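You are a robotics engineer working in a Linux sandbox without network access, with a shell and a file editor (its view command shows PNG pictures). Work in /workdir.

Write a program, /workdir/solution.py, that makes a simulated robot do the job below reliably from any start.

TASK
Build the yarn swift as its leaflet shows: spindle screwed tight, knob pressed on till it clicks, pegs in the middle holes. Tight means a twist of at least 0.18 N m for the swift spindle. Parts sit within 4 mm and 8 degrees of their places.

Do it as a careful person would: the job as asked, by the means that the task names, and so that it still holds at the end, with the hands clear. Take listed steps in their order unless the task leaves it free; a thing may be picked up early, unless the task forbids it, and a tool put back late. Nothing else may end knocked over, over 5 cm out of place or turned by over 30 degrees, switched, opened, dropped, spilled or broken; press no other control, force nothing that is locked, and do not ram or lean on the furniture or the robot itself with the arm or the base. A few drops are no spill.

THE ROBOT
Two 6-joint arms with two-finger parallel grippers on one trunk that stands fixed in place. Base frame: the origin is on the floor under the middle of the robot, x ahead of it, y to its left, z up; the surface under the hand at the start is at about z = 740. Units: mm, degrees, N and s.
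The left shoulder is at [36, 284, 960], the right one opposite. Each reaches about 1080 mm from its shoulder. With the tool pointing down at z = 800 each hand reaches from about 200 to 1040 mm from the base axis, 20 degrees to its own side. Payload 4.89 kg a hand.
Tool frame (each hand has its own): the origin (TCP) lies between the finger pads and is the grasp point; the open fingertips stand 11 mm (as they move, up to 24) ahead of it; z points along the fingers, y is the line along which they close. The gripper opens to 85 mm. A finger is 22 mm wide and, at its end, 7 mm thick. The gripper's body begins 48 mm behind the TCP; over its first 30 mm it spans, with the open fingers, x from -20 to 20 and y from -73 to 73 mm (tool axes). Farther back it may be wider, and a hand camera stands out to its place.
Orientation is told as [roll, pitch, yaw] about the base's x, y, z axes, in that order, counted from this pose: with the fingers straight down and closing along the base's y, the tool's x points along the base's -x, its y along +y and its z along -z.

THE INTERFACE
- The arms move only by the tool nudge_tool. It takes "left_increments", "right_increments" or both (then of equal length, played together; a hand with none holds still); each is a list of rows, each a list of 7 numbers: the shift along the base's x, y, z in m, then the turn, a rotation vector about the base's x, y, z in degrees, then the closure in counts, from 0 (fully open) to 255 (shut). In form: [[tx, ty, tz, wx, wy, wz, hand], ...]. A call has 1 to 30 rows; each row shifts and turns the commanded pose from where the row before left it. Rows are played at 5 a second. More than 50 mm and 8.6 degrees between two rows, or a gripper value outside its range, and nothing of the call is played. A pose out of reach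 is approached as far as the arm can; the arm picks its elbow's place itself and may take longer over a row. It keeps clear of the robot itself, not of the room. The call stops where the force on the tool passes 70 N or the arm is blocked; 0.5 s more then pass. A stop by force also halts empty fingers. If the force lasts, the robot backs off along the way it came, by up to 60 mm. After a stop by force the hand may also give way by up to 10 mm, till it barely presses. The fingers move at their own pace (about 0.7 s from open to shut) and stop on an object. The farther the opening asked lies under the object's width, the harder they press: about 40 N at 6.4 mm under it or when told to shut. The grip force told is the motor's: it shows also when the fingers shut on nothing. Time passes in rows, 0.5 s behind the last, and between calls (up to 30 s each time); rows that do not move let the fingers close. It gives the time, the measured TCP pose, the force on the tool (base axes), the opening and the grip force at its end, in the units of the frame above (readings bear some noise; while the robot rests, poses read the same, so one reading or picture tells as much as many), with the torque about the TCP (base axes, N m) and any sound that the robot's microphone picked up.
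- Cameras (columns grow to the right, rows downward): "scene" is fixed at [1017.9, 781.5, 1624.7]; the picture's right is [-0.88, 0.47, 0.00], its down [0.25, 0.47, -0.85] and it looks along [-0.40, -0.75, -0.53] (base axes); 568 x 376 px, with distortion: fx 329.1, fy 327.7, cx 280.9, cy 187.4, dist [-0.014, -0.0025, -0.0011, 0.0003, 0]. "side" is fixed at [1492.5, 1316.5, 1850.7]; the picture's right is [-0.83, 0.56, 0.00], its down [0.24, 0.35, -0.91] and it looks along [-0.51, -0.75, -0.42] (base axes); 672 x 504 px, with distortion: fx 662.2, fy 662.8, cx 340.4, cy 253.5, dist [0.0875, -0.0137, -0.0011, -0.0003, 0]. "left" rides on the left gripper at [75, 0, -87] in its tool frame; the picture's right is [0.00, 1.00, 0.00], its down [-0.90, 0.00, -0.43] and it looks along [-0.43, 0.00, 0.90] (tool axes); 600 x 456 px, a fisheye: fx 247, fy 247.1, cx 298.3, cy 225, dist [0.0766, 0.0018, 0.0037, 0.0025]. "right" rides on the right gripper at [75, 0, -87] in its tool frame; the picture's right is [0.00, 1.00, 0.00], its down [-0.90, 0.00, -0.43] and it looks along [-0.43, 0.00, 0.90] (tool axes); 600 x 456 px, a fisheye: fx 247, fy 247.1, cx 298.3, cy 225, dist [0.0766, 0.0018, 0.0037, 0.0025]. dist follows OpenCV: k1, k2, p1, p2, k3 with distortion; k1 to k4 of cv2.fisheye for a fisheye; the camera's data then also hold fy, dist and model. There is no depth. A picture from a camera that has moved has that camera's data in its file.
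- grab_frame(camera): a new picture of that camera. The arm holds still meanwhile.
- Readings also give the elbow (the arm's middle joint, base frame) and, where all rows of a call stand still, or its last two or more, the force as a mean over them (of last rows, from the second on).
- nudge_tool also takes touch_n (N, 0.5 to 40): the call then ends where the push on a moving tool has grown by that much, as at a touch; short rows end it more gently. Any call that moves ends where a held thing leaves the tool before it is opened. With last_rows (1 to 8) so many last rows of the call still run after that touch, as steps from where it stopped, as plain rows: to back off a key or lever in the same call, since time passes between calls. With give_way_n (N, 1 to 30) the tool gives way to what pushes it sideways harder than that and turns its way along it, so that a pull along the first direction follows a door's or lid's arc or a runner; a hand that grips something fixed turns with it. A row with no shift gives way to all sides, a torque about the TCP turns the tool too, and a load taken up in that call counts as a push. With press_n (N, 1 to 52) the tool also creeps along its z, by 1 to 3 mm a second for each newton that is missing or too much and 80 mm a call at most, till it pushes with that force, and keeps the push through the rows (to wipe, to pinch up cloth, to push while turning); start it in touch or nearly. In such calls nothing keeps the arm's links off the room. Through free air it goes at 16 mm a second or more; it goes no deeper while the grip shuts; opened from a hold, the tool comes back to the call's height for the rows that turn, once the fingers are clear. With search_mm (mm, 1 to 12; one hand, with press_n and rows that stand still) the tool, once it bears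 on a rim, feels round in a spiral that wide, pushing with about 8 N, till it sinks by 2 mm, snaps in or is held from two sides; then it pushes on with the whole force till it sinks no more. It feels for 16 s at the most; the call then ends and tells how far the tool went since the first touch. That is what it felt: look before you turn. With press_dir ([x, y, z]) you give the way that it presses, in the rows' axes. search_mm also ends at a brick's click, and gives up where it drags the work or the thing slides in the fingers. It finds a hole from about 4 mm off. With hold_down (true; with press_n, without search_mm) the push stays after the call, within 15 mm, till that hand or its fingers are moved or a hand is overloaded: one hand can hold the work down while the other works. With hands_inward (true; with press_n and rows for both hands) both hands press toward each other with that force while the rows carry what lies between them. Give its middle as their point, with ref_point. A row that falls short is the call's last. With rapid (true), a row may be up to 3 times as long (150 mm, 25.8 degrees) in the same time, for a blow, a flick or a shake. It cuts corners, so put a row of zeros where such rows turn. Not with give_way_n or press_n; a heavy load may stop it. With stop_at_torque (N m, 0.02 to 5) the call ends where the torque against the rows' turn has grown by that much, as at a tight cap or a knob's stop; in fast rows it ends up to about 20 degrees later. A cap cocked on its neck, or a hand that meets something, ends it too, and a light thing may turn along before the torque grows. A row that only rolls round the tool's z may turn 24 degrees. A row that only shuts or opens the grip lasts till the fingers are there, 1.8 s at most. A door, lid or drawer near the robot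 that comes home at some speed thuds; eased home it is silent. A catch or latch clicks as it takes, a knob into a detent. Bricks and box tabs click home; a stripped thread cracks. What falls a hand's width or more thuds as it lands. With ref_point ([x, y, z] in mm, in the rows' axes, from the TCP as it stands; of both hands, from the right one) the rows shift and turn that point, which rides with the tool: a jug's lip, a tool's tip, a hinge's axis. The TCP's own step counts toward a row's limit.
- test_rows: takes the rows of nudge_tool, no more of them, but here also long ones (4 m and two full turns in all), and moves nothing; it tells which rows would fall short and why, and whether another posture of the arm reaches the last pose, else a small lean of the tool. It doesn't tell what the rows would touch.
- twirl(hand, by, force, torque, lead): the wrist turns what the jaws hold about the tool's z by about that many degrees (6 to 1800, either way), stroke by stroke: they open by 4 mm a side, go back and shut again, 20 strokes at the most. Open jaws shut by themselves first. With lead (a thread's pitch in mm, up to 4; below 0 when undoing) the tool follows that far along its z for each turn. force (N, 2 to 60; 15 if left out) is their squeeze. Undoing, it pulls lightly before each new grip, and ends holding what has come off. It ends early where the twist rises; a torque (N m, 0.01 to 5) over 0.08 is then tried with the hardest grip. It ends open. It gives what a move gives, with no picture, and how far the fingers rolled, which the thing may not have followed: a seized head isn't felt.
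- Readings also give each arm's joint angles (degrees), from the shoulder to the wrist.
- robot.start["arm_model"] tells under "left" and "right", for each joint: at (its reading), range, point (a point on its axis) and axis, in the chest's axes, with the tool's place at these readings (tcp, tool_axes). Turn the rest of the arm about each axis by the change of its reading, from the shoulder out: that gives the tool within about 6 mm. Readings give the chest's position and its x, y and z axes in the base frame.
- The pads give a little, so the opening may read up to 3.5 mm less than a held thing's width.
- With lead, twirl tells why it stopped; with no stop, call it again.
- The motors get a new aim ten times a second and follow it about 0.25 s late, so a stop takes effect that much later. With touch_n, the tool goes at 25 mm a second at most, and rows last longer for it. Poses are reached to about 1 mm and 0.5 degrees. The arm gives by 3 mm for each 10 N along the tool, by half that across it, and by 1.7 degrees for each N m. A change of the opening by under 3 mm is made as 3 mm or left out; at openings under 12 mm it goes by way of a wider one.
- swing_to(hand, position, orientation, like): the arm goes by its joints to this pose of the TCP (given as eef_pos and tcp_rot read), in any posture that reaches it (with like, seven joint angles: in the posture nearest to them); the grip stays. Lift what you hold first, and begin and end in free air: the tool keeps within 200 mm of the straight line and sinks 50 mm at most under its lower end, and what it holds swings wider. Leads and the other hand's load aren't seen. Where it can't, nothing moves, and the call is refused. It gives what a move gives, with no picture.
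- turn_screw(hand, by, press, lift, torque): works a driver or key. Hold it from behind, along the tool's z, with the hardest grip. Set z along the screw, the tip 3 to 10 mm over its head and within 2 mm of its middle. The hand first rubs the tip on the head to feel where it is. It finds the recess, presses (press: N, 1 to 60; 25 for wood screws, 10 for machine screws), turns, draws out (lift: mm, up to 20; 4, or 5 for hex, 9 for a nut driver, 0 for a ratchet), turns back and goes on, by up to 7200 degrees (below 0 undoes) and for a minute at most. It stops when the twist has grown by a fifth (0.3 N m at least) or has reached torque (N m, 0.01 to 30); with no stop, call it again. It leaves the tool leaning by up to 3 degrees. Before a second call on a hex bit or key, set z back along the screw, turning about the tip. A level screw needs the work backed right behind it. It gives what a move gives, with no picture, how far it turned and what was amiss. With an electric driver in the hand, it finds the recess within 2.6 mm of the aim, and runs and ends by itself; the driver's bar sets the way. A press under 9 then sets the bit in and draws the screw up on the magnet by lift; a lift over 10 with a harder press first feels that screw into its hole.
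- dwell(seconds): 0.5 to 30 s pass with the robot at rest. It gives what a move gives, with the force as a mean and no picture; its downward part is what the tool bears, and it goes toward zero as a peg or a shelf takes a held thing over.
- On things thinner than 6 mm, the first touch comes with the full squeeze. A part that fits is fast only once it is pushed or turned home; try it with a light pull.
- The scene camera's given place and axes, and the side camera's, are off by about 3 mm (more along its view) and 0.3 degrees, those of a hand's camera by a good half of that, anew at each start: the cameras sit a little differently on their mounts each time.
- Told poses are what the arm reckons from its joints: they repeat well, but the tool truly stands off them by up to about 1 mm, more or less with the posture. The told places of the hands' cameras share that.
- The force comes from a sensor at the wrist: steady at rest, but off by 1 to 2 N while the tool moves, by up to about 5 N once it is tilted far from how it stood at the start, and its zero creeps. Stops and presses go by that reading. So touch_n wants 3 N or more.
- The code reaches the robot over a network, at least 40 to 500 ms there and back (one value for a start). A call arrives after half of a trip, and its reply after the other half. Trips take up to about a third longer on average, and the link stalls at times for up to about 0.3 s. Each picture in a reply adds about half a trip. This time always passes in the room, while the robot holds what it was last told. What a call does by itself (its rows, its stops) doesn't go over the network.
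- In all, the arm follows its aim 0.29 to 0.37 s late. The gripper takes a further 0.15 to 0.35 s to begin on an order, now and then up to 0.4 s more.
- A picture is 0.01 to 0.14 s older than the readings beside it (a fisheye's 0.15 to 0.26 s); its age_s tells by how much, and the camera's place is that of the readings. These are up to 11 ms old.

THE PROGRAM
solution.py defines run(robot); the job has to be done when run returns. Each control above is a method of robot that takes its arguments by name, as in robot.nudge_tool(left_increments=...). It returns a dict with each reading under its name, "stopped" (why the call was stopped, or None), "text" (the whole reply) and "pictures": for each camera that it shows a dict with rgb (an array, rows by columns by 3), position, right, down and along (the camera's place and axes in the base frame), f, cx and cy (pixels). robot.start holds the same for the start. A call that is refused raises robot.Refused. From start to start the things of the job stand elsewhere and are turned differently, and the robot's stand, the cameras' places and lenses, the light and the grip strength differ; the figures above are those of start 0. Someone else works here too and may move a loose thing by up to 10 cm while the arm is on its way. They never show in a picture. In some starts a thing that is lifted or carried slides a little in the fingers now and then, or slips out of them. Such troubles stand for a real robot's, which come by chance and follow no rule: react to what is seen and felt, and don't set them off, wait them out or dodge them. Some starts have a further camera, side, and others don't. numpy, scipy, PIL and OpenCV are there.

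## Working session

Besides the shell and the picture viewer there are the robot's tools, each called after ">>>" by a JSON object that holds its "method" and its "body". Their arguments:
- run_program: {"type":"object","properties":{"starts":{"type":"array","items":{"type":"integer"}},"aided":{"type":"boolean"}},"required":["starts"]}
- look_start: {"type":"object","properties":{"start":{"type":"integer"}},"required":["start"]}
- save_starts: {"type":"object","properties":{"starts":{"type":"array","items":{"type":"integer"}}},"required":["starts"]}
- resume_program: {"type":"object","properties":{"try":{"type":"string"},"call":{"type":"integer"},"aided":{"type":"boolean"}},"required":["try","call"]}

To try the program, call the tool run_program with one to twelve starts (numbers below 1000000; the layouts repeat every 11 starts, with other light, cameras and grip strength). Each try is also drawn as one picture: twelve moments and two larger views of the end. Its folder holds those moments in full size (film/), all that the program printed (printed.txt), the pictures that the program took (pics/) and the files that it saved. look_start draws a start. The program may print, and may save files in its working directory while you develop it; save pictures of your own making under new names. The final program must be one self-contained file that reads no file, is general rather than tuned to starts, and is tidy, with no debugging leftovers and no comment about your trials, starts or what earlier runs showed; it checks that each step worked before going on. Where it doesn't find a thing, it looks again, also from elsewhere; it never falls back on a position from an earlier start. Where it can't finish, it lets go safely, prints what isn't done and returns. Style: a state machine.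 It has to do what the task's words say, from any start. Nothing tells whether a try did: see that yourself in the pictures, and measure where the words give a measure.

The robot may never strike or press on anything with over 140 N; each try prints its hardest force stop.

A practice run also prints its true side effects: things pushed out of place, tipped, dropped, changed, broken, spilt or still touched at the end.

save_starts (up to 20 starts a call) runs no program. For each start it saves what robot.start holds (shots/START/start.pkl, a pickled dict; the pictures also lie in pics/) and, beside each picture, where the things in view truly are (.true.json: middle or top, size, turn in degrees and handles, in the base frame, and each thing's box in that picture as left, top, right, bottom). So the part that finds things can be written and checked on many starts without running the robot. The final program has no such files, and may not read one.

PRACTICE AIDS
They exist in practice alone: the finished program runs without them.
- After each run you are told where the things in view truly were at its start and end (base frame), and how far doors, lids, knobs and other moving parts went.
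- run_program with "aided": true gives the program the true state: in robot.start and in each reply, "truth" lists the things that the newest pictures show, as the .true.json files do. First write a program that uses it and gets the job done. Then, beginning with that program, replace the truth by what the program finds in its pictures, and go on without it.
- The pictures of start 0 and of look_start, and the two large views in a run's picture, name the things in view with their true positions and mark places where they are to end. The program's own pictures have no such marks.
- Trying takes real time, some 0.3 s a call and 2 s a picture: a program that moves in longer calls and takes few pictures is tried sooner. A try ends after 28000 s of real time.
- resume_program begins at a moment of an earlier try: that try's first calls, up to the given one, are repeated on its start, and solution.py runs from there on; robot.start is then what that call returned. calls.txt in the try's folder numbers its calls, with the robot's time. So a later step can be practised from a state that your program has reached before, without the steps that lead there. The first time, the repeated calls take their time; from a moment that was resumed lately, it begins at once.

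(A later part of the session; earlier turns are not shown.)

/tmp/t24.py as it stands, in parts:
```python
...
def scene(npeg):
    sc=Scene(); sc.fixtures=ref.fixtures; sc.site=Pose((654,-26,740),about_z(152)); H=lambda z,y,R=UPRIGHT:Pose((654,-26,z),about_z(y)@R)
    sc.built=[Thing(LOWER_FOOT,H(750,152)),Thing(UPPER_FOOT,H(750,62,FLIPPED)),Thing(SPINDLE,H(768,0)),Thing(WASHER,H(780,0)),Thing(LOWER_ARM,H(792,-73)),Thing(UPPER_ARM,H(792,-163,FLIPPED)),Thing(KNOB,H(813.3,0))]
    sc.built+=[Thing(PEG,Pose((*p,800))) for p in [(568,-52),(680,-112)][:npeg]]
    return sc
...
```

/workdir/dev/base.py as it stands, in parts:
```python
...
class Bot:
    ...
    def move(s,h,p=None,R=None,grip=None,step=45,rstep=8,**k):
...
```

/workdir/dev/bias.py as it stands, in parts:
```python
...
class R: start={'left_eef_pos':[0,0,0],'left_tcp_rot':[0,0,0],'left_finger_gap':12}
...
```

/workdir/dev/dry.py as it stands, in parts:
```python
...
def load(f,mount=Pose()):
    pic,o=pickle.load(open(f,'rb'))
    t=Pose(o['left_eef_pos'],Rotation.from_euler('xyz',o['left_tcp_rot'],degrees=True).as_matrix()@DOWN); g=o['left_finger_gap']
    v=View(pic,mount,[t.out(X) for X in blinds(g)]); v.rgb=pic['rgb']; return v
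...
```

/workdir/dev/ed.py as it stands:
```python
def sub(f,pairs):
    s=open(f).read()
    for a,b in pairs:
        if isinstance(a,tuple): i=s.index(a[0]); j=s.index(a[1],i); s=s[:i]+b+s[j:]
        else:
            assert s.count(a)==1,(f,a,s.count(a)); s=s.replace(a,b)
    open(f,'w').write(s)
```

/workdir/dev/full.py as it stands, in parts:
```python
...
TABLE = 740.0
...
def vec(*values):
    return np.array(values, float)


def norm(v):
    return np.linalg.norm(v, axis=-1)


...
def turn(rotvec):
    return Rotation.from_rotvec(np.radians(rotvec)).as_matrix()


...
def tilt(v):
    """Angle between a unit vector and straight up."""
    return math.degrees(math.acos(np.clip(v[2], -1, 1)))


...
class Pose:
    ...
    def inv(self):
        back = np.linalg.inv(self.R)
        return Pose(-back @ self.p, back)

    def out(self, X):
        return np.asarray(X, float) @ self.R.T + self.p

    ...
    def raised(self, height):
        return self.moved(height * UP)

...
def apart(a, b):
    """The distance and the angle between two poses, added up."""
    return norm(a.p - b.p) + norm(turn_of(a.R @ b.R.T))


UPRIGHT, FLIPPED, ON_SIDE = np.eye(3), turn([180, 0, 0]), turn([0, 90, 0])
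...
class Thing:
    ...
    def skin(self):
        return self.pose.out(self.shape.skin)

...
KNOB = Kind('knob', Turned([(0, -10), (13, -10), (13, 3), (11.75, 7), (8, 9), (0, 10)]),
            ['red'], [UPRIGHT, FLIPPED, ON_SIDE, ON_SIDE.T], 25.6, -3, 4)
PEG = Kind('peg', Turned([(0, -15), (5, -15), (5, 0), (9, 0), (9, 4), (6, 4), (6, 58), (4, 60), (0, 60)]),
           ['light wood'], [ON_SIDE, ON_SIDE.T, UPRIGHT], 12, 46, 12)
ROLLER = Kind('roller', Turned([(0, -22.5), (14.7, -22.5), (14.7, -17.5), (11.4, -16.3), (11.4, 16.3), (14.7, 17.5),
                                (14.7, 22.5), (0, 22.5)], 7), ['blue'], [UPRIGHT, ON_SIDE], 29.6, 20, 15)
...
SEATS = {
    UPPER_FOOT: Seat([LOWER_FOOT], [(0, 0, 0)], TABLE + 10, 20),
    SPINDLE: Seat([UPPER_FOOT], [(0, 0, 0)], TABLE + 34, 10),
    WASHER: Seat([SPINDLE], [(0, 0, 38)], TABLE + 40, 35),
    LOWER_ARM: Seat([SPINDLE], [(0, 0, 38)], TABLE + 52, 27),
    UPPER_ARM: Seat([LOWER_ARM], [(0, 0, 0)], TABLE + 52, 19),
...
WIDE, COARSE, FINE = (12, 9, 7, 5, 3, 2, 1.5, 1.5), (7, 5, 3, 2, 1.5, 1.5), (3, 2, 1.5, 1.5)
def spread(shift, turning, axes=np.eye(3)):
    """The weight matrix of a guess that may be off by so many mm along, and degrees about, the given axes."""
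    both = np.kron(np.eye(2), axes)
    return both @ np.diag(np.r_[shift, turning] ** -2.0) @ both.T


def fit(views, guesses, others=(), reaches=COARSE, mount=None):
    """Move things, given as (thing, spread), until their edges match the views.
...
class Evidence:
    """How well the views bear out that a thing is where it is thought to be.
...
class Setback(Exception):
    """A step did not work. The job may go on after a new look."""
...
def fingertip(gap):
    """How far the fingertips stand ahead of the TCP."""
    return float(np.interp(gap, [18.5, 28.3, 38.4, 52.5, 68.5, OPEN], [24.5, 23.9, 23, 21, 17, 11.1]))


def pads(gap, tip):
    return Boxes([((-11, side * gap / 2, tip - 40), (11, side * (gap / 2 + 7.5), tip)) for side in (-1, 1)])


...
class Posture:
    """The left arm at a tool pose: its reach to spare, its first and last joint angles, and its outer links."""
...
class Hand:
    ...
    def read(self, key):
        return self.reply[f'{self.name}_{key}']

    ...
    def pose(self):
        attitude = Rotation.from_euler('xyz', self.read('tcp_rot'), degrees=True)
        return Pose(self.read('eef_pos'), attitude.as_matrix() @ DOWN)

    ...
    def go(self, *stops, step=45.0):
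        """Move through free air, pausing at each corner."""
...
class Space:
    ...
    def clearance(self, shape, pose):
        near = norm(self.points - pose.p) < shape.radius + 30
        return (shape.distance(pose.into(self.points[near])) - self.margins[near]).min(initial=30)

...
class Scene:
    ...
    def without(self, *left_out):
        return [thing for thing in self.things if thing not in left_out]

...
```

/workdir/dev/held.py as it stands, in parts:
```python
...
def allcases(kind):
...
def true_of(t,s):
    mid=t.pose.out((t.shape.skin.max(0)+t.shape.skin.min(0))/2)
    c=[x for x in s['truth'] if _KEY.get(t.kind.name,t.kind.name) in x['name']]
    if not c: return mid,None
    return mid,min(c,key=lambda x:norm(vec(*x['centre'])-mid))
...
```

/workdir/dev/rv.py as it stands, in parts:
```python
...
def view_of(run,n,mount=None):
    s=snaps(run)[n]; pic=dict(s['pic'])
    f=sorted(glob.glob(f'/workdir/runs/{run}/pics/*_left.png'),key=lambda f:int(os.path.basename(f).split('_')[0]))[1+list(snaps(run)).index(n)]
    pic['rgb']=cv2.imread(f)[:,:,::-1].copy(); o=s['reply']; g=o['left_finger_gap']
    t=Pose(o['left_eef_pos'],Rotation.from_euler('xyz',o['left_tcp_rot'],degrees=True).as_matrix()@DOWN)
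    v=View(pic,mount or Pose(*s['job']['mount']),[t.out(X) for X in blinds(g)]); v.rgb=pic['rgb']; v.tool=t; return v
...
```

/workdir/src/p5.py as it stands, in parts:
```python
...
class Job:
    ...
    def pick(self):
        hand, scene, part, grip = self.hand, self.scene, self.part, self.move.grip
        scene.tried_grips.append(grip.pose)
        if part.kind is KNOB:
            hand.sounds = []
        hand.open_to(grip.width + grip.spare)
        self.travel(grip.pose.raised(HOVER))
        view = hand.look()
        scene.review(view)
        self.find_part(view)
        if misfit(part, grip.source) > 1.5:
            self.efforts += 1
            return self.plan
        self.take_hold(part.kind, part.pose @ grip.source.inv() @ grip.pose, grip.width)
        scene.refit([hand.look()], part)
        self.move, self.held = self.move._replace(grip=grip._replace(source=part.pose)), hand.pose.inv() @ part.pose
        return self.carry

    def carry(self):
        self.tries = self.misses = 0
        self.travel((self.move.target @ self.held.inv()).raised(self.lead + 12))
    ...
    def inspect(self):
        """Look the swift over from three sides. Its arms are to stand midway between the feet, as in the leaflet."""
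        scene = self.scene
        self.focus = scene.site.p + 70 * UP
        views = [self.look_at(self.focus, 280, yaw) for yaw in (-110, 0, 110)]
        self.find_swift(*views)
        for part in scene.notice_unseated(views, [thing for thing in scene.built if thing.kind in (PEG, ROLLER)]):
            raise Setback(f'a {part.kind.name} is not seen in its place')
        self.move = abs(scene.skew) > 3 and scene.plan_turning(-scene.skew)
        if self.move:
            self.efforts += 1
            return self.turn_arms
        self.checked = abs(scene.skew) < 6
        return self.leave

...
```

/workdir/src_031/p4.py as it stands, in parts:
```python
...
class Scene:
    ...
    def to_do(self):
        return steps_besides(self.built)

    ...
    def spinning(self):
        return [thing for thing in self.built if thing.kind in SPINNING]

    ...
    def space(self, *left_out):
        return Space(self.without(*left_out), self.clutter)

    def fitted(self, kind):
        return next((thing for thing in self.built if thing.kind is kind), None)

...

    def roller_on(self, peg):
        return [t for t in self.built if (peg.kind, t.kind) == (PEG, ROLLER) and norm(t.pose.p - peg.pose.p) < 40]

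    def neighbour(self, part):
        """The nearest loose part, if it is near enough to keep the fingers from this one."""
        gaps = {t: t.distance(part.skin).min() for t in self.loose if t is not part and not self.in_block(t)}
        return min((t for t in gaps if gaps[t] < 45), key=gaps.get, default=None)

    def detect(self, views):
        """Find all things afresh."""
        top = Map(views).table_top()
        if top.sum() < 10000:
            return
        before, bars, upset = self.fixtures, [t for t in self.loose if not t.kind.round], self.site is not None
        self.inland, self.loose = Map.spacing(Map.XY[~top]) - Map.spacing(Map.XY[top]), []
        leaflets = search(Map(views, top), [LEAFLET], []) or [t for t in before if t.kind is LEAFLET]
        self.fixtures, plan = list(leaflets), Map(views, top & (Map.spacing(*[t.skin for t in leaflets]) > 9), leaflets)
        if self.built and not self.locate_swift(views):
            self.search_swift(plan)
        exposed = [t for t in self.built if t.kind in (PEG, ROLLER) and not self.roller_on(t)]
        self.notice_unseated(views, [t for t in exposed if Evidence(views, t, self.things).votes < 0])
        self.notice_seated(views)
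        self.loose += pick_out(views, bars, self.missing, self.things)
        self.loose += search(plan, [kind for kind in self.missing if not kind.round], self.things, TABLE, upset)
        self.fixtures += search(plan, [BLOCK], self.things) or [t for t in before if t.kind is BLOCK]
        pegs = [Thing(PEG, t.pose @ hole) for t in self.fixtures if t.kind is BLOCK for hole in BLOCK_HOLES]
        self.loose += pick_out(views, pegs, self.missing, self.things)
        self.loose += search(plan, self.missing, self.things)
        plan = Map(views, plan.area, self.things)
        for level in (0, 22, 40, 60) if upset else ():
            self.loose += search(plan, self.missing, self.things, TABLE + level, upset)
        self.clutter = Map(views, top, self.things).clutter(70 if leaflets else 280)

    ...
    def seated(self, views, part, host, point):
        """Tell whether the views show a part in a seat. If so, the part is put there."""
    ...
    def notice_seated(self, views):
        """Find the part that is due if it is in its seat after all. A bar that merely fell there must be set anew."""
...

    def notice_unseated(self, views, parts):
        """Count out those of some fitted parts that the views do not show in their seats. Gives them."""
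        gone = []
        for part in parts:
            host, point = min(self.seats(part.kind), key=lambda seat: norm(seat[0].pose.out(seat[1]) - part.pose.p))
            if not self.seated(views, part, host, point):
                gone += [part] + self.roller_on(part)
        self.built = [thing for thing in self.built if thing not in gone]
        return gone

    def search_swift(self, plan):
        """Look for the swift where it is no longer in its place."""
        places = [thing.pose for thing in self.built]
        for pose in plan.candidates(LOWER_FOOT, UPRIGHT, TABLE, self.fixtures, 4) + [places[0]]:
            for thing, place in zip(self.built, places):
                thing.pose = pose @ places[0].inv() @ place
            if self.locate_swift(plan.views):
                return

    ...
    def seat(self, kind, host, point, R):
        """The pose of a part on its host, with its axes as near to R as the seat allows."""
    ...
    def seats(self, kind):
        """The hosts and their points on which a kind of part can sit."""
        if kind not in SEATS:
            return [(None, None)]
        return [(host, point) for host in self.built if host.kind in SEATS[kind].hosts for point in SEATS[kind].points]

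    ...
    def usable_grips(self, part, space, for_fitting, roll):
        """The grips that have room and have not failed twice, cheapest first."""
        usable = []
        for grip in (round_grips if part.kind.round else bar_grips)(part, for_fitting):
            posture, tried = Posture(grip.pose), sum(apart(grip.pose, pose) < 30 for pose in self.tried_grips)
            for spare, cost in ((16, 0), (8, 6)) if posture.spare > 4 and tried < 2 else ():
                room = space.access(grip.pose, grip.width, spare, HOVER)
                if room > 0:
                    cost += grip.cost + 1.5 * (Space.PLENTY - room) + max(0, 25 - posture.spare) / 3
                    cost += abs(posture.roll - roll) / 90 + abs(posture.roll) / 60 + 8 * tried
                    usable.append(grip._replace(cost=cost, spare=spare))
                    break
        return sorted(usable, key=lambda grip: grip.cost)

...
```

```bash
cd /workdir; cp -r src src_037; python3 - <<'EOF'
exec(open('dev/ed.py').read())
sub('src/p4.py',[
(("    def roller_on(self, peg):","    def neighbour(self, part):"),""),
("""        exposed = [t for t in self.built if t.kind in (PEG, ROLLER) and not self.roller_on(t)]
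        self.notice_unseated(views, [t for t in exposed if Evidence(views, t, self.things).votes < 0])
        self.notice_seated(views)
""","""        self.notice_seated(views)
        self.recount(views, trusting=True)
"""),
(("    def notice_unseated(self, views, parts):","    def search_swift(self, plan):"),
'''    def recount(self, views, trusting):
        """Count the pegs and rollers on the arms afresh. If trusting, those known stay unless the views deny them."""
        for arm, point in self.seats(PEG) if self.fitted(KNOB) else ():
            peg, roller = Thing(PEG, self.seat(PEG, arm, point, UPRIGHT)), Thing(ROLLER, Pose())
            known = [thing for thing in self.spinning[2:] if norm((thing.pose.p - peg.pose.p)[:2]) < 20]
            self.built = [thing for thing in self.built if thing not in known]
            if self.seated(views, roller, peg, SEATS[ROLLER].points[0]):
                self.built += [peg, roller]
            elif trusting and known and Evidence(views, known[-1], self.things).votes >= 0:
                self.built += known
            elif self.seated(views, peg, arm, point):
                self.built.append(peg)

'''),
("""        \"\"\"The grips that have room and have not failed twice, cheapest first.\"\"\"
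        usable = []
        for grip in (round_grips if part.kind.round else bar_grips)(part, for_fitting):
            posture, tried = Posture(grip.pose), sum(apart(grip.pose, pose) < 30 for pose in self.tried_grips)
            for spare, cost in ((16, 0), (8, 6)) if posture.spare > 4 and tried < 2 else ():
""","""        \"\"\"The grips that have room, shut on the part alone and have not failed twice, cheapest first.\"\"\"
        usable = []
        for grip in (round_grips if part.kind.round else bar_grips)(part, for_fitting):
            posture, tried = Posture(grip.pose), sum(apart(grip.pose, pose) < 30 for pose in self.tried_grips)
            alone = space.clearance(pads(grip.width - 4, fingertip(grip.width)), grip.pose) > 0.5
            for spare, cost in ((16, 0), (8, 6)) if alone and posture.spare > 4 and tried < 2 else ():
"""),
])
sub('src/p5.py',[
("""        for part in scene.notice_unseated(views, [thing for thing in scene.built if thing.kind in (PEG, ROLLER)]):
            raise Setback(f'a {part.kind.name} is not seen in its place')
""","""        scene.recount(views, trusting=False)
        if scene.to_do:
            raise Setback(f'a {scene.to_do[0].name} is not seen in its place')
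"""),
("""        self.move, self.held = self.move._replace(grip=grip._replace(source=part.pose)), hand.pose.inv() @ part.pose
        return self.carry
""","""        self.move, self.held = self.move._replace(grip=grip._replace(source=part.pose)), hand.pose.inv() @ part.pose
        if part.kind is ROLLER and part.pose.p[2] > TABLE + 50:  # there may be a peg in it
            hand.go(hand.aim.raised(SEATS[ROLLER].lead + 5), step=6)
        return self.carry
"""),
])
EOF
python3 dev/build.py; cat dev/build.py; sed -n 1,200p dev/debug.py 2>/dev/null | head -150; ls dev; ls runs | tail -30
```

```text
import sys,os
s=''.join(open(f'/workdir/src/p{i}.py').read() for i in range(1,6))
open('/workdir/dev/full.py','w').write(s)
for extra in sys.argv[1:]: s+='\n\n'+open(f'/workdir/dev/{extra}.py').read().replace('#CONFIG',os.environ.get('CONFIG',''))
open('/workdir/solution.py','w').write(s)
base.py
bias.py
build.py
cam.py
col.py
dbg.py
dims.py
dims2.py
dry.py
e1.py
e2.py
e3.py
e4.py
e5.py
e6.py
ed.py
f.sh
full.py
held.py
lay.py
m0.py
mkres.py
mont.py
off.py
old_solution.py
probe.py
res.py
rp.py
rv.py
sm.py
t1.py
t2.py
v0.py
027_start131
027_start132
027_start133
028_start132
029_start132
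030_start128
031_start134
031_start135
031_start136
031_start137
031_start138
031_start139
031_start140
031_start141
031_start142
031_start143
031_start144
031_start145
032_start137
033_start137
034_start137
035_start137
036_start137
037_start137
037_start146
037_start148
037_start149
037_start150
037_start151
037_start152
```

```bash
cd /workdir; cat > dev/held2.py <<'EOF'
exec(open('/workdir/dev/held.py').read().split("if __name__")[0])
half=int(sys.argv[1]); rows=[]
for i,(run,prev,n,sc,s) in enumerate(allcases(None)):
    if i%2!=half: continue
    part=sc.part; mid,x=true_of(part,s)
    if x is None: continue
    v=view_of(run,n); expected=part.pose; c=(part.shape.skin.max(0)+part.shape.skin.min(0))/2; tp=v.tool
    def tryfit(start,w,re):
        part.pose=start; oth=sc.without(part); fit([v],[(part,w)],oth,re); e=Evidence([v],part,oth)
        return dict(ev(e),mid=part.pose.out(c),tilt=tilt(part.pose.R[:,2]),apart=apart(part.pose,expected),shift=norm(part.pose.p-expected.p))
    T=[tryfit(expected,spread((1, 0.5, 0.15), (0.3, 0.3, 0.5), tp.R),FINE)]
    if not T[0]['good'] or T[0]['edges']<0.55 or T[0]['shift']>0.8:
        for sunk, swung in itertools.product((0, 4, 8), (0, 5, -5, 12, -12, 24, -24, 38, -38)):
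            T.append(tryfit((tp @ Pose(R=turn([0, swung, 0])) @ sc.held).raised(-sunk),spread((4, 0.5, 4), (0.5, 6, 1), tp.R),COARSE))
    rows.append(dict(run=run,n=n,prev=prev,kind=part.kind.name,exp=mid,true=vec(*x['centre']),ttilt=x.get('tilt') or 0,Rt=tp.R,T=T,gap=s['reply']['left_finger_gap']))
pickle.dump(rows,open(f'/tmp/held{half}.pkl','wb')); print(len(rows))
EOF
export OMP_NUM_THREADS=1; (time python3 dev/held2.py 0) 2>&1 | tail -5 & (python3 dev/held2.py 1 2>&1 | tail -5); wait
```

```text
SyntaxError: unterminated string literal (detected at line 1)

real	0m0.118s
user	0m0.067s
sys	0m0.008s
    ~~~~^^^^^^^^^^^^^^^^^^^^^^^^^^^^^^^^^^^^^^^^^^^^^^^^^^^^^^^^^^^^^
  File "<string>", line 1
    exec(open('/workdir/dev/bias.py').read().split("
                                                   ^
SyntaxError: unterminated string literal (detected at line 1)
```

```bash
cd /workdir; sed -i '1s/.*/exec(open("\/workdir\/dev\/held.py").read().split("\\nif __name__")[0])/' dev/held2.py
export OMP_NUM_THREADS=1; (time python3 dev/held2.py 0) 2>&1 | tail -5 & (python3 dev/held2.py 1 2>&1 | tail -5); wait
```

```text
409
409

real	2m10.871s
user	1m59.481s
sys	0m3.323s
```

```bash
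cd /workdir; cat > /tmp/h3.py <<'EOF'
import pickle,numpy as np,collections
np.set_printoptions(precision=1,suppress=True)
R=sum([pickle.load(open(f'/tmp/held{h}.pkl','rb')) for h in (0,1)],[])
R.sort(key=lambda r:(r['kind'],r['run'],r['n']))
print(collections.Counter((r['kind'],len(r['T'])>1) for r in R))
for r in R:
    T=r['T']
    if len(T)>1:
        b=max(T,key=lambda t:(t['good'],t['votes']-4*t['apart'])); e=T[0]
        err=lambda t:np.linalg.norm((t['mid']-r['true'])[:2])
        print(r['kind'][:7].ljust(7),r['run'][:3]+r['run'][9:],r['n'],r['prev'][:5],'exp: g%d e%.2f v%4d c%.2f sh%.1f err %.1f'%(e['good'],e['edges'],e['votes'],e['colour'],e['shift'],err(e)),
          '| same' if b is e else '| best g%d e%.2f v%4d ap %.1f err %.1f'%(b['good'],b['edges'],b['votes'],b['apart'],err(b)),'tt',r['ttilt'])
EOF
python3 /tmp/h3.py | cut -c1-150 | awk 'NR==1 || /^peg|^roller/'
```

```text
Counter({('roller', False): 155, ('peg', False): 136, ('spindle', False): 54, ('upper arm', False): 54, ('upper foot', False): 52, ('peg', True): 48, 
peg     0200 363 pick exp: g1 e0.54 v  20 c0.76 sh0.5 err 1.8 | same tt 1
peg     0200 366 align exp: g1 e0.53 v  20 c0.78 sh0.1 err 2.3 | same tt 6
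peg     0203 372 pick exp: g1 e0.48 v  12 c0.57 sh0.4 err 1.2 | same tt 1
peg     0203 375 align exp: g1 e0.43 v   1 c0.53 sh0.1 err 1.5 | best g1 e0.70 v  39 ap 8.1 err 1.3 tt 5
peg     0205 358 pick exp: g1 e0.56 v  21 c0.68 sh1.1 err 1.5 | same tt 1
peg     023101 351 pick exp: g1 e0.44 v   7 c0.79 sh1.0 err 0.8 | best g1 e0.45 v   9 ap 1.5 err 0.8 tt 0
peg     023101 424 pick exp: g1 e0.48 v  10 c0.81 sh0.7 err 1.0 | same tt 0
peg     023102 401 pick exp: g1 e0.45 v  13 c0.51 sh0.1 err 1.9 | same tt 0
peg     023103 432 pick exp: g1 e0.50 v  16 c0.62 sh0.6 err 1.5 | same tt 0
peg     023104 366 pick exp: g1 e0.49 v  20 c0.71 sh0.5 err 1.5 | same tt 0
peg     023104 391 pick exp: g1 e0.47 v  11 c0.72 sh0.7 err 1.8 | same tt 0
peg     023104 441 pick exp: g1 e0.48 v  22 c0.62 sh1.3 err 0.0 | best g1 e0.63 v  33 ap 1.9 err 0.3 tt 0
peg     023105 456 pick exp: g1 e0.52 v  13 c0.72 sh1.1 err 0.4 | same tt 0
peg     023107 366 pick exp: g1 e0.72 v  39 c0.46 sh1.4 err 0.8 | same tt 0
peg     023107 390 pick exp: g0 e0.36 v   7 c0.65 sh0.0 err 1.9 | best g1 e0.76 v  36 ap 3.3 err 1.1 tt 0
peg     023107 417 pick exp: g1 e0.75 v  37 c0.51 sh1.6 err 0.4 | same tt 0
peg     025117 575 pick exp: g1 e0.51 v  13 c0.60 sh0.4 err 6.5 | same tt 2
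peg     025117 589 align exp: g1 e0.45 v   6 c0.52 sh0.5 err 6.0 | best g1 e0.48 v   8 ap 0.7 err 6.1 tt 1
peg     025117 601 align exp: g1 e0.49 v   4 c0.52 sh0.2 err 5.8 | same tt 1
peg     025117 1102 pick exp: g0 e0.21 v -45 c0.09 sh0.4 err 3.0 | best g0 e0.58 v  53 ap 19.0 err 0.4 tt 105
peg     025117 1106 align exp: g0 e0.27 v -37 c0.16 sh0.9 err 3.0 | best g1 e0.82 v  66 ap 13.7 err 2.6 tt 106
peg     026120 418 pick exp: g1 e0.54 v  25 c0.77 sh0.5 err 0.8 | best g1 e0.69 v  35 ap 2.3 err 0.3 tt 0
peg     026122 654 pick exp: g1 e0.54 v  26 c0.66 sh0.2 err 1.8 | same tt 0
peg     026123 360 pick exp: g1 e0.65 v  26 c0.71 sh0.9 err 0.9 | same tt 0
peg     026123 388 pick exp: g1 e0.59 v  23 c0.75 sh1.4 err 0.8 | best g1 e0.72 v  34 ap 1.9 err 1.0 tt 1
peg     026123 417 pick exp: g0 e0.37 v   3 c0.78 sh0.5 err 0.4 | best g1 e0.63 v  28 ap 2.3 err 1.5 tt 1
peg     026125 383 pick exp: g1 e0.50 v  13 c0.65 sh0.2 err 1.3 | same tt 0
peg     026127 443 pick exp: g1 e0.64 v  29 c0.78 sh0.8 err 0.6 | same tt 0
peg     027128 846 pick exp: g1 e0.66 v  76 c0.75 sh1.3 err 0.8 | best g1 e0.66 v  78 ap 1.5 err 0.6 tt 90
peg     027130 575 pick exp: g0 e0.21 v  -3 c0.72 sh0.6 err 1.2 | best g1 e0.64 v  23 ap 2.2 err 1.4 tt 0
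peg     027130 646 pick exp: g1 e0.53 v   7 c0.61 sh0.5 err 2.4 | same tt 1
peg     027130 677 pick exp: g1 e0.53 v  23 c0.57 sh0.4 err 2.2 | best g1 e0.69 v  34 ap 1.5 err 1.2 tt 1
peg     027131 404 pick exp: g1 e0.52 v  15 c0.76 sh0.2 err 1.7 | same tt 0
peg     027133 495 pick exp: g1 e0.51 v  20 c0.79 sh0.6 err 1.2 | same tt 1
peg     027133 522 pick exp: g1 e0.50 v  14 c0.72 sh0.2 err 1.6 | best g1 e0.64 v  22 ap 1.0 err 2.0 tt 1
peg     027133 556 align exp: g1 e0.54 v  16 c0.76 sh0.2 err 1.2 | same tt 0
peg     030128 1051 pick exp: g0 e0.12 v -76 c0.35 sh0.4 err 0.7 | same tt 90
peg     030128 1075 pick exp: g0 e0.16 v -50 c0.15 sh0.1 err 2.1 | same tt 3
peg     037137 413 pick exp: g0 e0.37 v   7 c0.57 sh0.6 err 0.6 | best g1 e0.44 v  13 ap 5.4 err 3.0 tt 0
peg     037137 424 align exp: g0 e0.38 v  10 c0.55 sh0.3 err 3.3 | best g1 e0.48 v  15 ap 4.1 err 2.4 tt 2
peg     037137 432 align exp: g1 e0.45 v  15 c0.55 sh0.1 err 1.8 | same tt 2
peg     037146 366 pick exp: g0 e0.38 v  -9 c0.72 sh0.2 err 1.2 | best g1 e0.43 v   7 ap 2.3 err 0.7 tt 0
peg     037148 399 pick exp: g1 e0.54 v  18 c0.65 sh0.1 err 1.2 | same tt 0
peg     037148 424 pick exp: g1 e0.52 v  22 c0.56 sh0.2 err 0.5 | same tt 0
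peg     037149 578 pick exp: g1 e0.47 v  18 c0.54 sh0.2 err 1.2 | same tt 0
peg     037150 486 pick exp: g1 e0.49 v  22 c0.49 sh0.4 err 0.6 | same tt 0
peg     037151 447 pick exp: g1 e0.54 v  21 c0.55 sh0.3 err 0.4 | same tt 0
peg     037151 788 pick exp: g1 e0.75 v  57 c0.16 sh1.0 err 1.7 | same tt 3
roller  023100 687 pick exp: g1 e0.62 v  54 c0.98 sh0.9 err 0.1 | best g1 e0.63 v  64 ap 1.5 err 0.1 tt 0
roller  023101 535 pick exp: g1 e0.51 v  20 c0.99 sh0.4 err 1.1 | best g1 e0.70 v  55 ap 3.4 err 1.3 tt 0
roller  023101 563 pick exp: g1 e0.53 v  27 c0.99 sh0.4 err 0.9 | best g1 e0.65 v  41 ap 1.4 err 1.0 tt 0
roller  023101 599 pick exp: g1 e0.54 v  23 c0.99 sh0.4 err 0.4 | best g1 e0.65 v  39 ap 1.8 err 0.3 tt 0
roller  023102 568 pick exp: g1 e0.54 v  25 c0.99 sh0.1 err 1.9 | best g1 e0.67 v  48 ap 2.8 err 1.2 tt 1
roller  023105 48 pick exp: g1 e0.54 v  32 c0.98 sh0.1 err 1.4 | best g1 e0.70 v  60 ap 5.3 err 2.0 tt 0
roller  023105 555 pick exp: g1 e0.53 v  29 c0.97 sh0.2 err 0.4 | best g1 e0.68 v  50 ap 4.0 err 1.2 tt 0
roller  023105 585 pick exp: g1 e0.54 v  34 c0.97 sh0.3 err 1.1 | best g1 e0.80 v  75 ap 5.4 err 2.4 tt 0
roller  023105 611 pick exp: g1 e0.60 v  49 c1.00 sh1.8 err 2.1 | best g1 e0.78 v  77 ap 3.0 err 2.2 tt 0
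roller  023105 639 pick exp: g1 e0.48 v  26 c1.00 sh0.3 err 0.9 | best g1 e0.66 v  54 ap 2.7 err 1.5 tt 0
roller  023106 48 pick exp: g1 e0.52 v  38 c0.99 sh0.4 err 1.5 | best g1 e0.70 v  63 ap 4.5 err 2.9 tt 0
roller  025116 50 pick exp: g1 e0.53 v  27 c0.99 sh0.3 err 0.7 | best g1 e0.70 v  52 ap 2.4 err 1.1 tt 0
roller  025116 690 pick exp: g1 e0.53 v  25 c0.95 sh0.5 err 0.1 | best g1 e0.71 v  63 ap 5.2 err 2.2 tt 0
roller  025116 701 align exp: g0 e0.35 v -18 c0.46 sh0.4 err 9.3 | best g1 e0.42 v -12 ap 14.1 err 6.2 tt 43
roller  025116 707 align exp: g0 e0.36 v -26 c0.64 sh0.4 err 8.1 | best g1 e0.68 v  48 ap 30.8 err 1.7 tt 29
roller  025116 710 align exp: g1 e0.43 v  29 c0.99 sh0.2 err 2.4 | best g1 e0.54 v  43 ap 2.7 err 2.7 tt 6
roller  025117 780 pick exp: g1 e0.47 v  18 c0.99 sh0.6 err 2.6 | best g1 e0.87 v  60 ap 2.2 err 2.1 tt 89
roller  025117 990 pick exp: g1 e0.76 v  68 c0.97 sh1.0 err 1.5 | best g1 e0.78 v  72 ap 2.0 err 2.1 tt 1
roller  026127 525 pick exp: g1 e0.65 v  48 c0.98 sh1.4 err 1.0 | best g1 e0.71 v  58 ap 2.9 err 1.0 tt 0
roller  027130 708 pick exp: g1 e0.51 v  25 c0.97 sh0.6 err 2.4 | best g1 e0.66 v  50 ap 3.1 err 3.1 tt 0
roller  027130 798 pick exp: g1 e0.51 v  54 c0.89 sh0.9 err 2.0 | best g1 e0.81 v  96 ap 3.7 err 2.2 tt 178
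roller  027130 856 pick exp: g1 e0.51 v  19 c0.97 sh1.7 err 2.5 | best g1 e0.61 v  39 ap 3.3 err 1.5 tt 0
roller  027130 863 align exp: g1 e0.51 v  10 c0.98 sh0.7 err 1.6 | best g1 e0.61 v  38 ap 2.4 err 1.7 tt 0
roller  027130 874 align exp: g0 e0.31 v -35 c0.54 sh0.9 err 10.1 | best g1 e0.44 v  -6 ap 21.8 err 3.7 tt 38
roller  027130 877 align exp: g1 e0.45 v   5 c0.63 sh0.1 err 5.1 | same tt 24
roller  027130 890 lower exp: g0 e0.09 v -67 c0.43 sh0.0 err 14.6 | same tt 95
roller  027130 944 pick exp: g1 e0.47 v  36 c0.92 sh0.9 err 1.5 | best g1 e0.71 v  88 ap 11.4 err 4.1 tt 1
roller  027130 948 align exp: g1 e0.46 v  12 c1.00 sh0.4 err 0.8 | best g1 e0.89 v  96 ap 3.2 err 1.3 tt 85
roller  027130 975 pick exp: g1 e0.70 v  59 c0.99 sh1.0 err 1.5 | best g1 e0.67 v  64 ap 1.8 err 2.6 tt 89
roller  030128 1120 pick exp: g0 e0.25 v -48 c0.35 sh0.6 err 1.6 | best g0 e0.31 v -27 ap 5.9 err 1.4 tt 0
roller  030128 1146 pick exp: g0 e0.21 v -63 c0.38 sh0.6 err 1.3 | same tt 0
roller  030128 1174 pick exp: g0 e0.28 v -43 c0.37 sh0.8 err 0.8 | same tt 0
roller  030128 1200 pick exp: g0 e0.16 v -58 c0.42 sh0.2 err 0.5 | best g0 e0.30 v -28 ap 3.7 err 0.2 tt 1
roller  037149 692 pick exp: g1 e0.42 v  28 c0.99 sh0.5 err 0.7 | same tt 88
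roller  037151 600 pick exp: g1 e0.92 v 103 c0.94 sh0.8 err 1.3 | best g1 e0.93 v 106 ap 1.2 err 0.9 tt 0
roller  037151 630 pick exp: g0 e0.23 v -56 c0.99 sh0.3 err 0.8 | best g0 e0.35 v -35 ap 5.0 err 2.0 tt 72
roller  037151 633 align exp: g0 e0.19 v -21 c0.98 sh0.6 err 5.2 | same tt 35
roller  037151 677 pick exp: g0 e0.22 v -58 c1.00 sh0.7 err 6.4 | same tt 13
```

```bash
cd /workdir; python3 /tmp/h3.py | cut -c1-150 | awk 'NR>1 && !/^peg|^roller/'; python3 /tmp/h3.py | head -1 | cut -c150-500
```

```text
knob    026122 465 pick exp: g0 e0.10 v -13 c0.01 sh0.9 err 0.9 | best g0 e0.08 v -10 ap 1.5 err 1.0 tt 15
knob    026122 469 align exp: g0 e0.05 v -22 c0.00 sh0.2 err 1.6 | same tt 16
knob    026122 510 pick exp: g1 e0.52 v  14 c0.87 sh0.5 err 0.7 | same tt 92
knob    026122 537 pick exp: g1 e0.75 v  22 c0.74 sh1.4 err 0.6 | same tt 6
knob    037148 306 pick exp: g1 e0.50 v   3 c0.99 sh1.6 err 2.5 | best g1 e0.91 v  29 ap 3.4 err 1.0 tt 0
lower a 0201 235 pick exp: g0 e0.37 v  -4 c0.68 sh0.2 err 1.0 | best g1 e0.88 v 189 ap 5.4 err 0.4 tt 3
lower a 026122 320 pick exp: g1 e0.53 v  82 c0.45 sh0.6 err 0.6 | best g1 e0.69 v 109 ap 1.7 err 0.9 tt 0
lower a 026125 213 pick exp: g1 e0.83 v 134 c0.62 sh0.8 err 1.0 | same tt 0
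lower a 026126 242 pick exp: g0 e0.25 v   5 c0.63 sh0.1 err 0.8 | best g1 e0.75 v 119 ap 6.2 err 0.4 tt 2
lower a 026126 245 align exp: g1 e0.78 v 118 c0.60 sh0.9 err 0.3 | same tt 1
lower a 027128 401 pick exp: g1 e0.45 v  79 c0.67 sh0.3 err 0.8 | best g1 e0.75 v 119 ap 1.4 err 1.0 tt 0
lower a 032137 234 pick exp: g1 e0.52 v  79 c0.60 sh0.2 err 1.5 | best g1 e0.63 v  97 ap 1.3 err 1.3 tt 0
lower f 0207 127 pick exp: g1 e0.68 v  71 c0.71 sh0.8 err 1.7 | best g1 e0.69 v  74 ap 1.5 err 1.6 tt 0
lower f 023100 52 pick exp: g1 e0.51 v  58 c0.78 sh0.5 err 0.1 | best g1 e0.71 v  80 ap 1.6 err 0.1 tt 0
lower f 023102 49 pick exp: g1 e0.96 v 104 c0.88 sh0.8 err 0.4 | same tt 0
lower f 025114 76 pick exp: g1 e0.51 v  44 c0.88 sh0.1 err 1.5 | best g1 e0.98 v 102 ap 4.6 err 0.6 tt 0
lower f 025115 54 pick exp: g0 e0.24 v -45 c0.75 sh0.6 err 1.8 | best g1 e0.63 v  81 ap 10.4 err 0.9 tt 0
lower f 025115 84 pick exp: g1 e0.87 v  86 c0.67 sh1.1 err 0.6 | same tt 0
lower f 025116 78 pick exp: g1 e0.71 v  77 c0.82 sh1.1 err 1.3 | best g1 e0.80 v  85 ap 2.0 err 1.3 tt 0
lower f 025117 101 pick exp: g1 e0.59 v  67 c0.76 sh0.9 err 0.4 | best g1 e0.95 v 104 ap 2.1 err 0.5 tt 0
lower f 026121 49 pick exp: g1 e0.53 v  56 c0.62 sh0.2 err 1.2 | best g1 e0.67 v  72 ap 0.7 err 1.2 tt 0
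lower f 027131 49 pick exp: g1 e0.53 v  62 c0.74 sh0.4 err 2.5 | best g1 e0.57 v  65 ap 0.9 err 2.3 tt 0
lower f 037149 76 pick exp: g1 e0.49 v  54 c0.82 sh0.1 err 0.2 | best g1 e0.95 v 102 ap 2.1 err 0.3 tt 0
spindle 0200 106 pick exp: g1 e0.73 v  66 c0.87 sh0.9 err 1.8 | best g1 e0.82 v  79 ap 2.2 err 1.8 tt 2
spindle 0207 205 pick exp: g1 e0.83 v  68 c0.73 sh0.8 err 1.3 | best g1 e0.83 v  71 ap 1.6 err 1.2 tt 0
spindle 0216 138 pick exp: g1 e0.83 v  72 c0.80 sh1.1 err 1.4 | same tt 0
spindle 023100 107 pick exp: g1 e0.84 v  87 c0.88 sh0.9 err 1.4 | best g1 e0.87 v  91 ap 1.2 err 1.5 tt 89
spindle 023100 137 pick exp: g1 e0.75 v  56 c0.78 sh1.7 err 1.0 | best g1 e0.90 v  83 ap 3.2 err 1.7 tt 1
spindle 024109 134 pick exp: g1 e0.84 v  73 c0.78 sh1.7 err 0.4 | same tt 1
spindle 024110 113 pick exp: g1 e0.70 v  52 c0.82 sh1.5 err 1.1 | same tt 1
spindle 024111 151 pick exp: g1 e0.71 v  56 c0.82 sh1.1 err 0.9 | best g1 e0.74 v  68 ap 2.9 err 1.0 tt 2
spindle 025114 203 pick exp: g1 e0.56 v  40 c0.76 sh1.3 err 0.5 | same tt 90
spindle 025114 231 pick exp: g1 e0.82 v  69 c0.72 sh0.8 err 1.2 | best g1 e0.86 v  78 ap 1.8 err 2.1 tt 0
spindle 025114 234 align exp: g1 e0.81 v  65 c0.75 sh1.1 err 3.4 | best g1 e0.81 v  71 ap 2.3 err 3.0 tt 90
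spindle 025114 349 pick exp: g1 e0.87 v  79 c0.69 sh0.9 err 1.3 | same tt 0
spindle 025114 406 pick exp: g1 e0.83 v  74 c0.72 sh0.8 err 1.6 | best g1 e0.90 v  81 ap 2.3 err 2.7 tt 0
spindle 025114 523 pick exp: g1 e0.83 v  74 c0.76 sh0.9 err 2.2 | best g1 e0.86 v  78 ap 1.0 err 2.1 tt 1
spindle 025114 526 align exp: g1 e0.74 v  58 c0.74 sh0.9 err 3.2 | same tt 90
spindle 025116 200 pick exp: g1 e0.74 v  61 c0.79 sh1.7 err 2.2 | same tt 2
spindle 025118 131 pick exp: g1 e0.77 v  67 c0.87 sh1.7 err 3.0 | best g1 e0.88 v  82 ap 2.4 err 1.2 tt 1
spindle 025119 223 pick exp: g1 e0.70 v  49 c0.72 sh1.2 err 0.5 | best g1 e0.76 v  60 ap 2.4 err 1.3 tt 1
spindle 026121 137 pick exp: g1 e0.62 v  56 c0.86 sh1.0 err 1.2 | best g1 e0.76 v  72 ap 3.8 err 0.6 tt 0
spindle 026122 136 pick exp: g1 e0.90 v  81 c0.69 sh1.8 err 1.7 | best g1 e0.89 v  85 ap 2.2 err 1.1 tt 1
spindle 026124 126 pick exp: g1 e0.79 v  79 c0.76 sh1.4 err 0.7 | best g1 e0.84 v  81 ap 1.9 err 0.1 tt 1
spindle 027128 154 pick exp: g1 e0.79 v  67 c0.88 sh1.4 err 1.4 | best g1 e0.85 v  81 ap 2.8 err 1.7 tt 89
spindle 027128 250 pick exp: g1 e0.85 v  73 c0.70 sh2.1 err 1.2 | same tt 1
spindle 027130 127 pick exp: g1 e0.69 v  50 c0.83 sh0.8 err 1.1 | same tt 90
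spindle 027130 225 pick exp: g1 e0.63 v  49 c0.79 sh1.7 err 0.3 | best g1 e0.76 v  65 ap 5.1 err 1.1 tt 1
spindle 027131 139 pick exp: g1 e0.77 v  64 c0.71 sh1.6 err 1.2 | same tt 1
spindle 027133 175 pick exp: g1 e0.68 v  51 c0.90 sh0.9 err 1.2 | best g1 e0.70 v  55 ap 1.8 err 1.9 tt 91
spindle 027133 202 pick exp: g1 e0.77 v  75 c0.69 sh1.3 err 0.8 | best g1 e0.89 v  95 ap 2.0 err 0.5 tt 1
spindle 037146 130 pick exp: g1 e0.83 v  76 c0.74 sh1.2 err 0.4 | best g1 e0.85 v  79 ap 1.7 err 0.8 tt 0
spindle 037148 103 pick exp: g1 e0.47 v  23 c0.88 sh0.3 err 1.0 | same tt 90
spindle 037150 182 pick exp: g0 e0.38 v   7 c0.74 sh1.6 err 2.1 | best g1 e0.79 v  73 ap 3.1 err 2.6 tt 1
spindle 037152 98 pick exp: g1 e0.76 v  69 c0.92 sh0.9 err 0.6 | same tt 90
spindle 037152 128 pick exp: g1 e0.85 v  85 c0.65 sh1.4 err 1.1 | best g1 e0.85 v  85 ap 1.6 err 0.7 tt 0
upper a 0201 324 pick exp: g1 e0.47 v  47 c0.78 sh1.9 err 0.6 | best g1 e0.97 v 135 ap 6.0 err 0.7 tt 177
upper a 0205 273 pick exp: g0 e0.37 v -14 c0.74 sh0.6 err 0.5 | best g1 e0.97 v 162 ap 7.1 err 0.5 tt 176
upper a 0207 383 pick exp: g1 e0.91 v 151 c0.76 sh1.2 err 1.7 | best g1 e0.93 v 157 ap 2.3 err 1.7 tt 180
upper a 023100 424 pick exp: g1 e0.93 v 158 c0.72 sh0.8 err 1.5 | best g1 e0.96 v 160 ap 1.6 err 1.3 tt 180
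upper a 023102 289 pick exp: g1 e0.99 v 221 c0.83 sh0.9 err 2.0 | same tt 180
upper a 023103 288 pick exp: g1 e0.97 v 115 c0.72 sh1.2 err 1.1 | best g1 e0.97 v 116 ap 1.5 err 1.1 tt 180
upper a 023107 302 pick exp: g1 e0.97 v 142 c0.74 sh1.1 err 0.8 | same tt 180
upper a 024110 347 pick exp: g1 e0.88 v 107 c0.71 sh1.2 err 1.3 | best g1 e0.97 v 115 ap 1.4 err 1.3 tt 180
upper a 025115 382 pick exp: g1 e0.53 v  27 c0.82 sh0.9 err 1.8 | best g1 e0.97 v 117 ap 3.6 err 1.0 tt 180
upper a 025116 460 pick exp: g0 e0.39 v  14 c0.77 sh0.7 err 2.1 | best g1 e0.97 v 122 ap 6.6 err 1.2 tt 177
upper a 025118 526 pick exp: g1 e0.97 v 120 c0.83 sh1.0 err 0.4 | same tt 179
upper a 025119 400 pick exp: g1 e0.85 v 131 c0.77 sh1.2 err 0.8 | best g1 e0.97 v 147 ap 1.7 err 1.2 tt 179
upper a 026122 439 pick exp: g1 e0.79 v 104 c0.71 sh1.3 err 0.7 | best g1 e0.97 v 118 ap 2.1 err 0.4 tt 180
upper a 026124 296 pick exp: g1 e0.78 v 103 c0.80 sh1.0 err 1.0 | best g1 e0.97 v 119 ap 1.8 err 1.3 tt 180
upper a 026126 270 pick exp: g0 e0.25 v -37 c0.73 sh1.1 err 0.5 | best g1 e0.98 v 162 ap 9.8 err 0.9 tt 175
upper a 026127 296 pick exp: g0 e0.37 v  58 c0.78 sh0.5 err 0.9 | best g1 e0.97 v 230 ap 6.8 err 1.1 tt 178
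upper a 026127 327 pick exp: g1 e0.97 v 114 c0.76 sh1.0 err 0.3 | same tt 180
upper a 027128 496 pick exp: g1 e0.97 v 169 c0.73 sh1.0 err 1.2 | same tt 180
upper a 027130 510 pick exp: g0 e0.29 v  -5 c0.77 sh0.5 err 0.8 | best g1 e0.97 v 119 ap 7.0 err 0.8 tt 176
upper a 027133 432 pick exp: g1 e0.74 v  74 c0.75 sh1.3 err 0.8 | best g1 e0.97 v 118 ap 2.2 err 1.0 tt 180
upper a 032137 264 pick exp: g1 e0.98 v 171 c0.77 sh1.1 err 1.6 | same tt 180
upper a 037137 267 pick exp: g1 e0.98 v 159 c0.78 sh1.1 err 1.6 | best g1 e0.98 v 161 ap 1.4 err 1.6 tt 180
upper a 037146 294 pick exp: g1 e0.87 v 113 c0.80 sh0.8 err 1.4 | best g1 e0.97 v 120 ap 1.5 err 1.5 tt 180
upper a 037150 362 pick exp: g1 e0.95 v 163 c0.73 sh1.1 err 0.1 | same tt 180
upper a 037151 299 pick exp: g1 e0.43 v  72 c0.78 sh0.2 err 1.0 | best g1 e0.97 v 139 ap 3.9 err 0.2 tt 178
upper a 037152 310 pick exp: g1 e0.91 v 168 c0.72 sh0.9 err 0.7 | best g1 e0.97 v 177 ap 1.4 err 0.5 tt 180
upper f 0203 74 pick exp: g1 e0.49 v  57 c0.87 sh1.0 err 0.3 | same tt 0
upper f 02110 148 pick exp: g1 e0.52 v  18 c0.54 sh0.5 err 1.4 | best g1 e0.89 v  63 ap 2.3 err 0.8 tt 0
upper f 0218 190 pick exp: g1 e0.77 v  41 c0.80 sh1.0 err 3.4 | best g1 e0.78 v  43 ap 1.2 err 3.3 tt 180
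upper f 0218 201 align exp: g1 e0.42 v  -1 c0.79 sh1.9 err 2.0 | best g1 e0.57 v  18 ap 6.6 err 0.7 tt 174
upper f 0218 212 align exp: g0 e0.04 v -23 c0.38 sh0.1 err 4.0 | best g1 e0.79 v  45 ap 10.9 err 4.6 tt 175
upper f 0218 240 pick exp: g1 e0.75 v  39 c0.80 sh1.0 err 3.2 | same tt 180
upper f 0218 252 align exp: g1 e0.41 v  -2 c0.79 sh1.8 err 2.0 | best g1 e0.73 v  36 ap 10.8 err 4.4 tt 175
upper f 0218 263 align exp: g0 e0.14 v -29 c0.39 sh0.4 err 5.2 | best g1 e0.84 v  51 ap 10.7 err 5.2 tt 175
upper f 0218 352 pick exp: g1 e0.77 v  40 c0.79 sh0.8 err 4.0 | best g1 e0.78 v  43 ap 1.2 err 3.8 tt 180
upper f 0218 396 align exp: g0 e0.34 v -11 c0.81 sh1.6 err 2.7 | best g1 e0.61 v  21 ap 4.8 err 3.7 tt 174
upper f 0218 410 align exp: g0 e0.22 v -19 c0.74 sh0.2 err 4.8 | best g1 e0.47 v  13 ap 6.1 err 4.4 tt 174
upper f 0218 413 align exp: g1 e0.54 v  40 c0.71 sh0.1 err 6.4 | same tt 180
upper f 0218 450 align exp: g0 e0.34 v -10 c0.80 sh1.8 err 2.7 | best g1 e0.57 v  18 ap 4.9 err 1.5 tt 174
upper f 0218 453 align exp: g1 e0.54 v  14 c0.78 sh0.2 err 1.4 | best g1 e0.56 v  17 ap 0.6 err 1.2 tt 174
upper f 0218 532 align exp: g0 e0.00 v  -8 c0.77 sh0.7 err 3.5 | best g1 e0.54 v  16 ap 3.9 err 1.9 tt 175
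upper f 0218 535 align exp: g1 e0.54 v  15 c0.78 sh0.3 err 2.2 | same tt 177
upper f 0218 544 align exp: g0 e0.38 v   6 c0.77 sh0.7 err 1.3 | best g1 e0.60 v  20 ap 2.9 err 1.9 tt 176
upper f 023102 73 pick exp: g1 e0.88 v  62 c0.63 sh1.2 err 1.1 | best g1 e0.89 v  63 ap 1.6 err 1.2 tt 0
upper f 023103 48 pick exp: g1 e0.89 v  70 c0.74 sh1.0 err 0.9 | same tt 0
upper f 024111 98 pick exp: g1 e0.89 v  67 c0.77 sh1.1 err 0.5 | same tt 0
upper f 025114 174 pick exp: g1 e0.45 v   0 c0.85 sh0.3 err 0.9 | best g1 e0.89 v  61 ap 3.9 err 0.7 tt 0
upper f 025117 127 pick exp: g1 e0.68 v  62 c0.80 sh0.9 err 1.5 | best g1 e0.68 v  63 ap 1.0 err 1.5 tt 0
upper f 026122 78 pick exp: g0 e0.00 v  -8 c0.80 sh0.3 err 0.9 | best g1 e0.89 v  66 ap 6.2 err 1.6 tt 4
upper f 026124 78 pick exp: g1 e0.56 v  61 c0.68 sh1.0 err 0.4 | best g1 e0.89 v  69 ap 2.1 err 0.8 tt 0
upper f 026125 48 pick exp: g1 e0.85 v  69 c0.75 sh1.1 err 1.0 | same tt 0
upper f 027128 125 pick exp: g1 e0.85 v  71 c0.82 sh1.4 err 1.0 | same tt 0
upper f 037150 122 pick exp: g1 e0.70 v  64 c0.81 sh0.8 err 0.9 | same tt 0
upper f 037151 73 pick exp: g1 e0.89 v  69 c0.75 sh0.8 err 0.6 | same tt 0
washer  023106 269 pick exp: g1 e0.64 v  35 c0.99 sh1.0 err 1.4 | best g1 e0.84 v  66 ap 6.7 err 3.0 tt 0
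washer  027131 223 pick exp: g1 e0.54 v  32 c0.99 sh0.3 err 1.5 | same tt 0
 ('lower foot', False): 44, ('washer', False): 44, ('lower arm', False): 42, ('knob', False): 39, ('roller', True): 38, ('spindle', True): 33, ('upper foot', True): 28, ('upper arm', True): 26, ('lower foot', True): 11, ('lower arm', True): 7, ('knob', True): 5, ('washer', True): 2})Traceback (most recent call last):
  File "/tmp/h3.py", line 11, in <module>
    print(r['kind'][:7].ljust(7),r['run'][:3]+r['run'][9:],r['n'],r['prev'][:5],'exp: g%d e%.2f v%4d c%.2f sh%.1f err %.1f'%(e['good'],e['edges'],e['votes'],e['colour'],e['shift'],err(e)),
    ~~~~~^^^^^^^^^^^^^^^^^^^^^^^^^^^^^^^^^^^^^^^^^^^^^^^^^^^^^^^^^^^^^^^^^^^^^^^^^^^^^^^^^^^^^^^^^^^^^^^^^^^^^^^^^^^^^^^^^^^^^^^^^^^^^^^^^^^^^^^^^^^^^^^^^^^^^^^^^^^^^^^^^^^^^^^^^^^^^^^^^^^
      '| same' if b is e else '| best g%d e%.2f v%4d ap %.1f err %.1f'%(b['good'],b['edges'],b['votes'],b['apart'],err(b)),'tt',r['ttilt'])
      ^^^^^^^^^^^^^^^^^^^^^^^^^^^^^^^^^^^^^^^^^^^^^^^^^^^^^^^^^^^^^^^^^^^^^^^^^^^^^^^^^^^^^^^^^^^^^^^^^^^^^^^^^^^^^^^^^^^^^^^^^^^^^^^^^^^^^
BrokenPipeError: [Errno 32] Broken pipe
```

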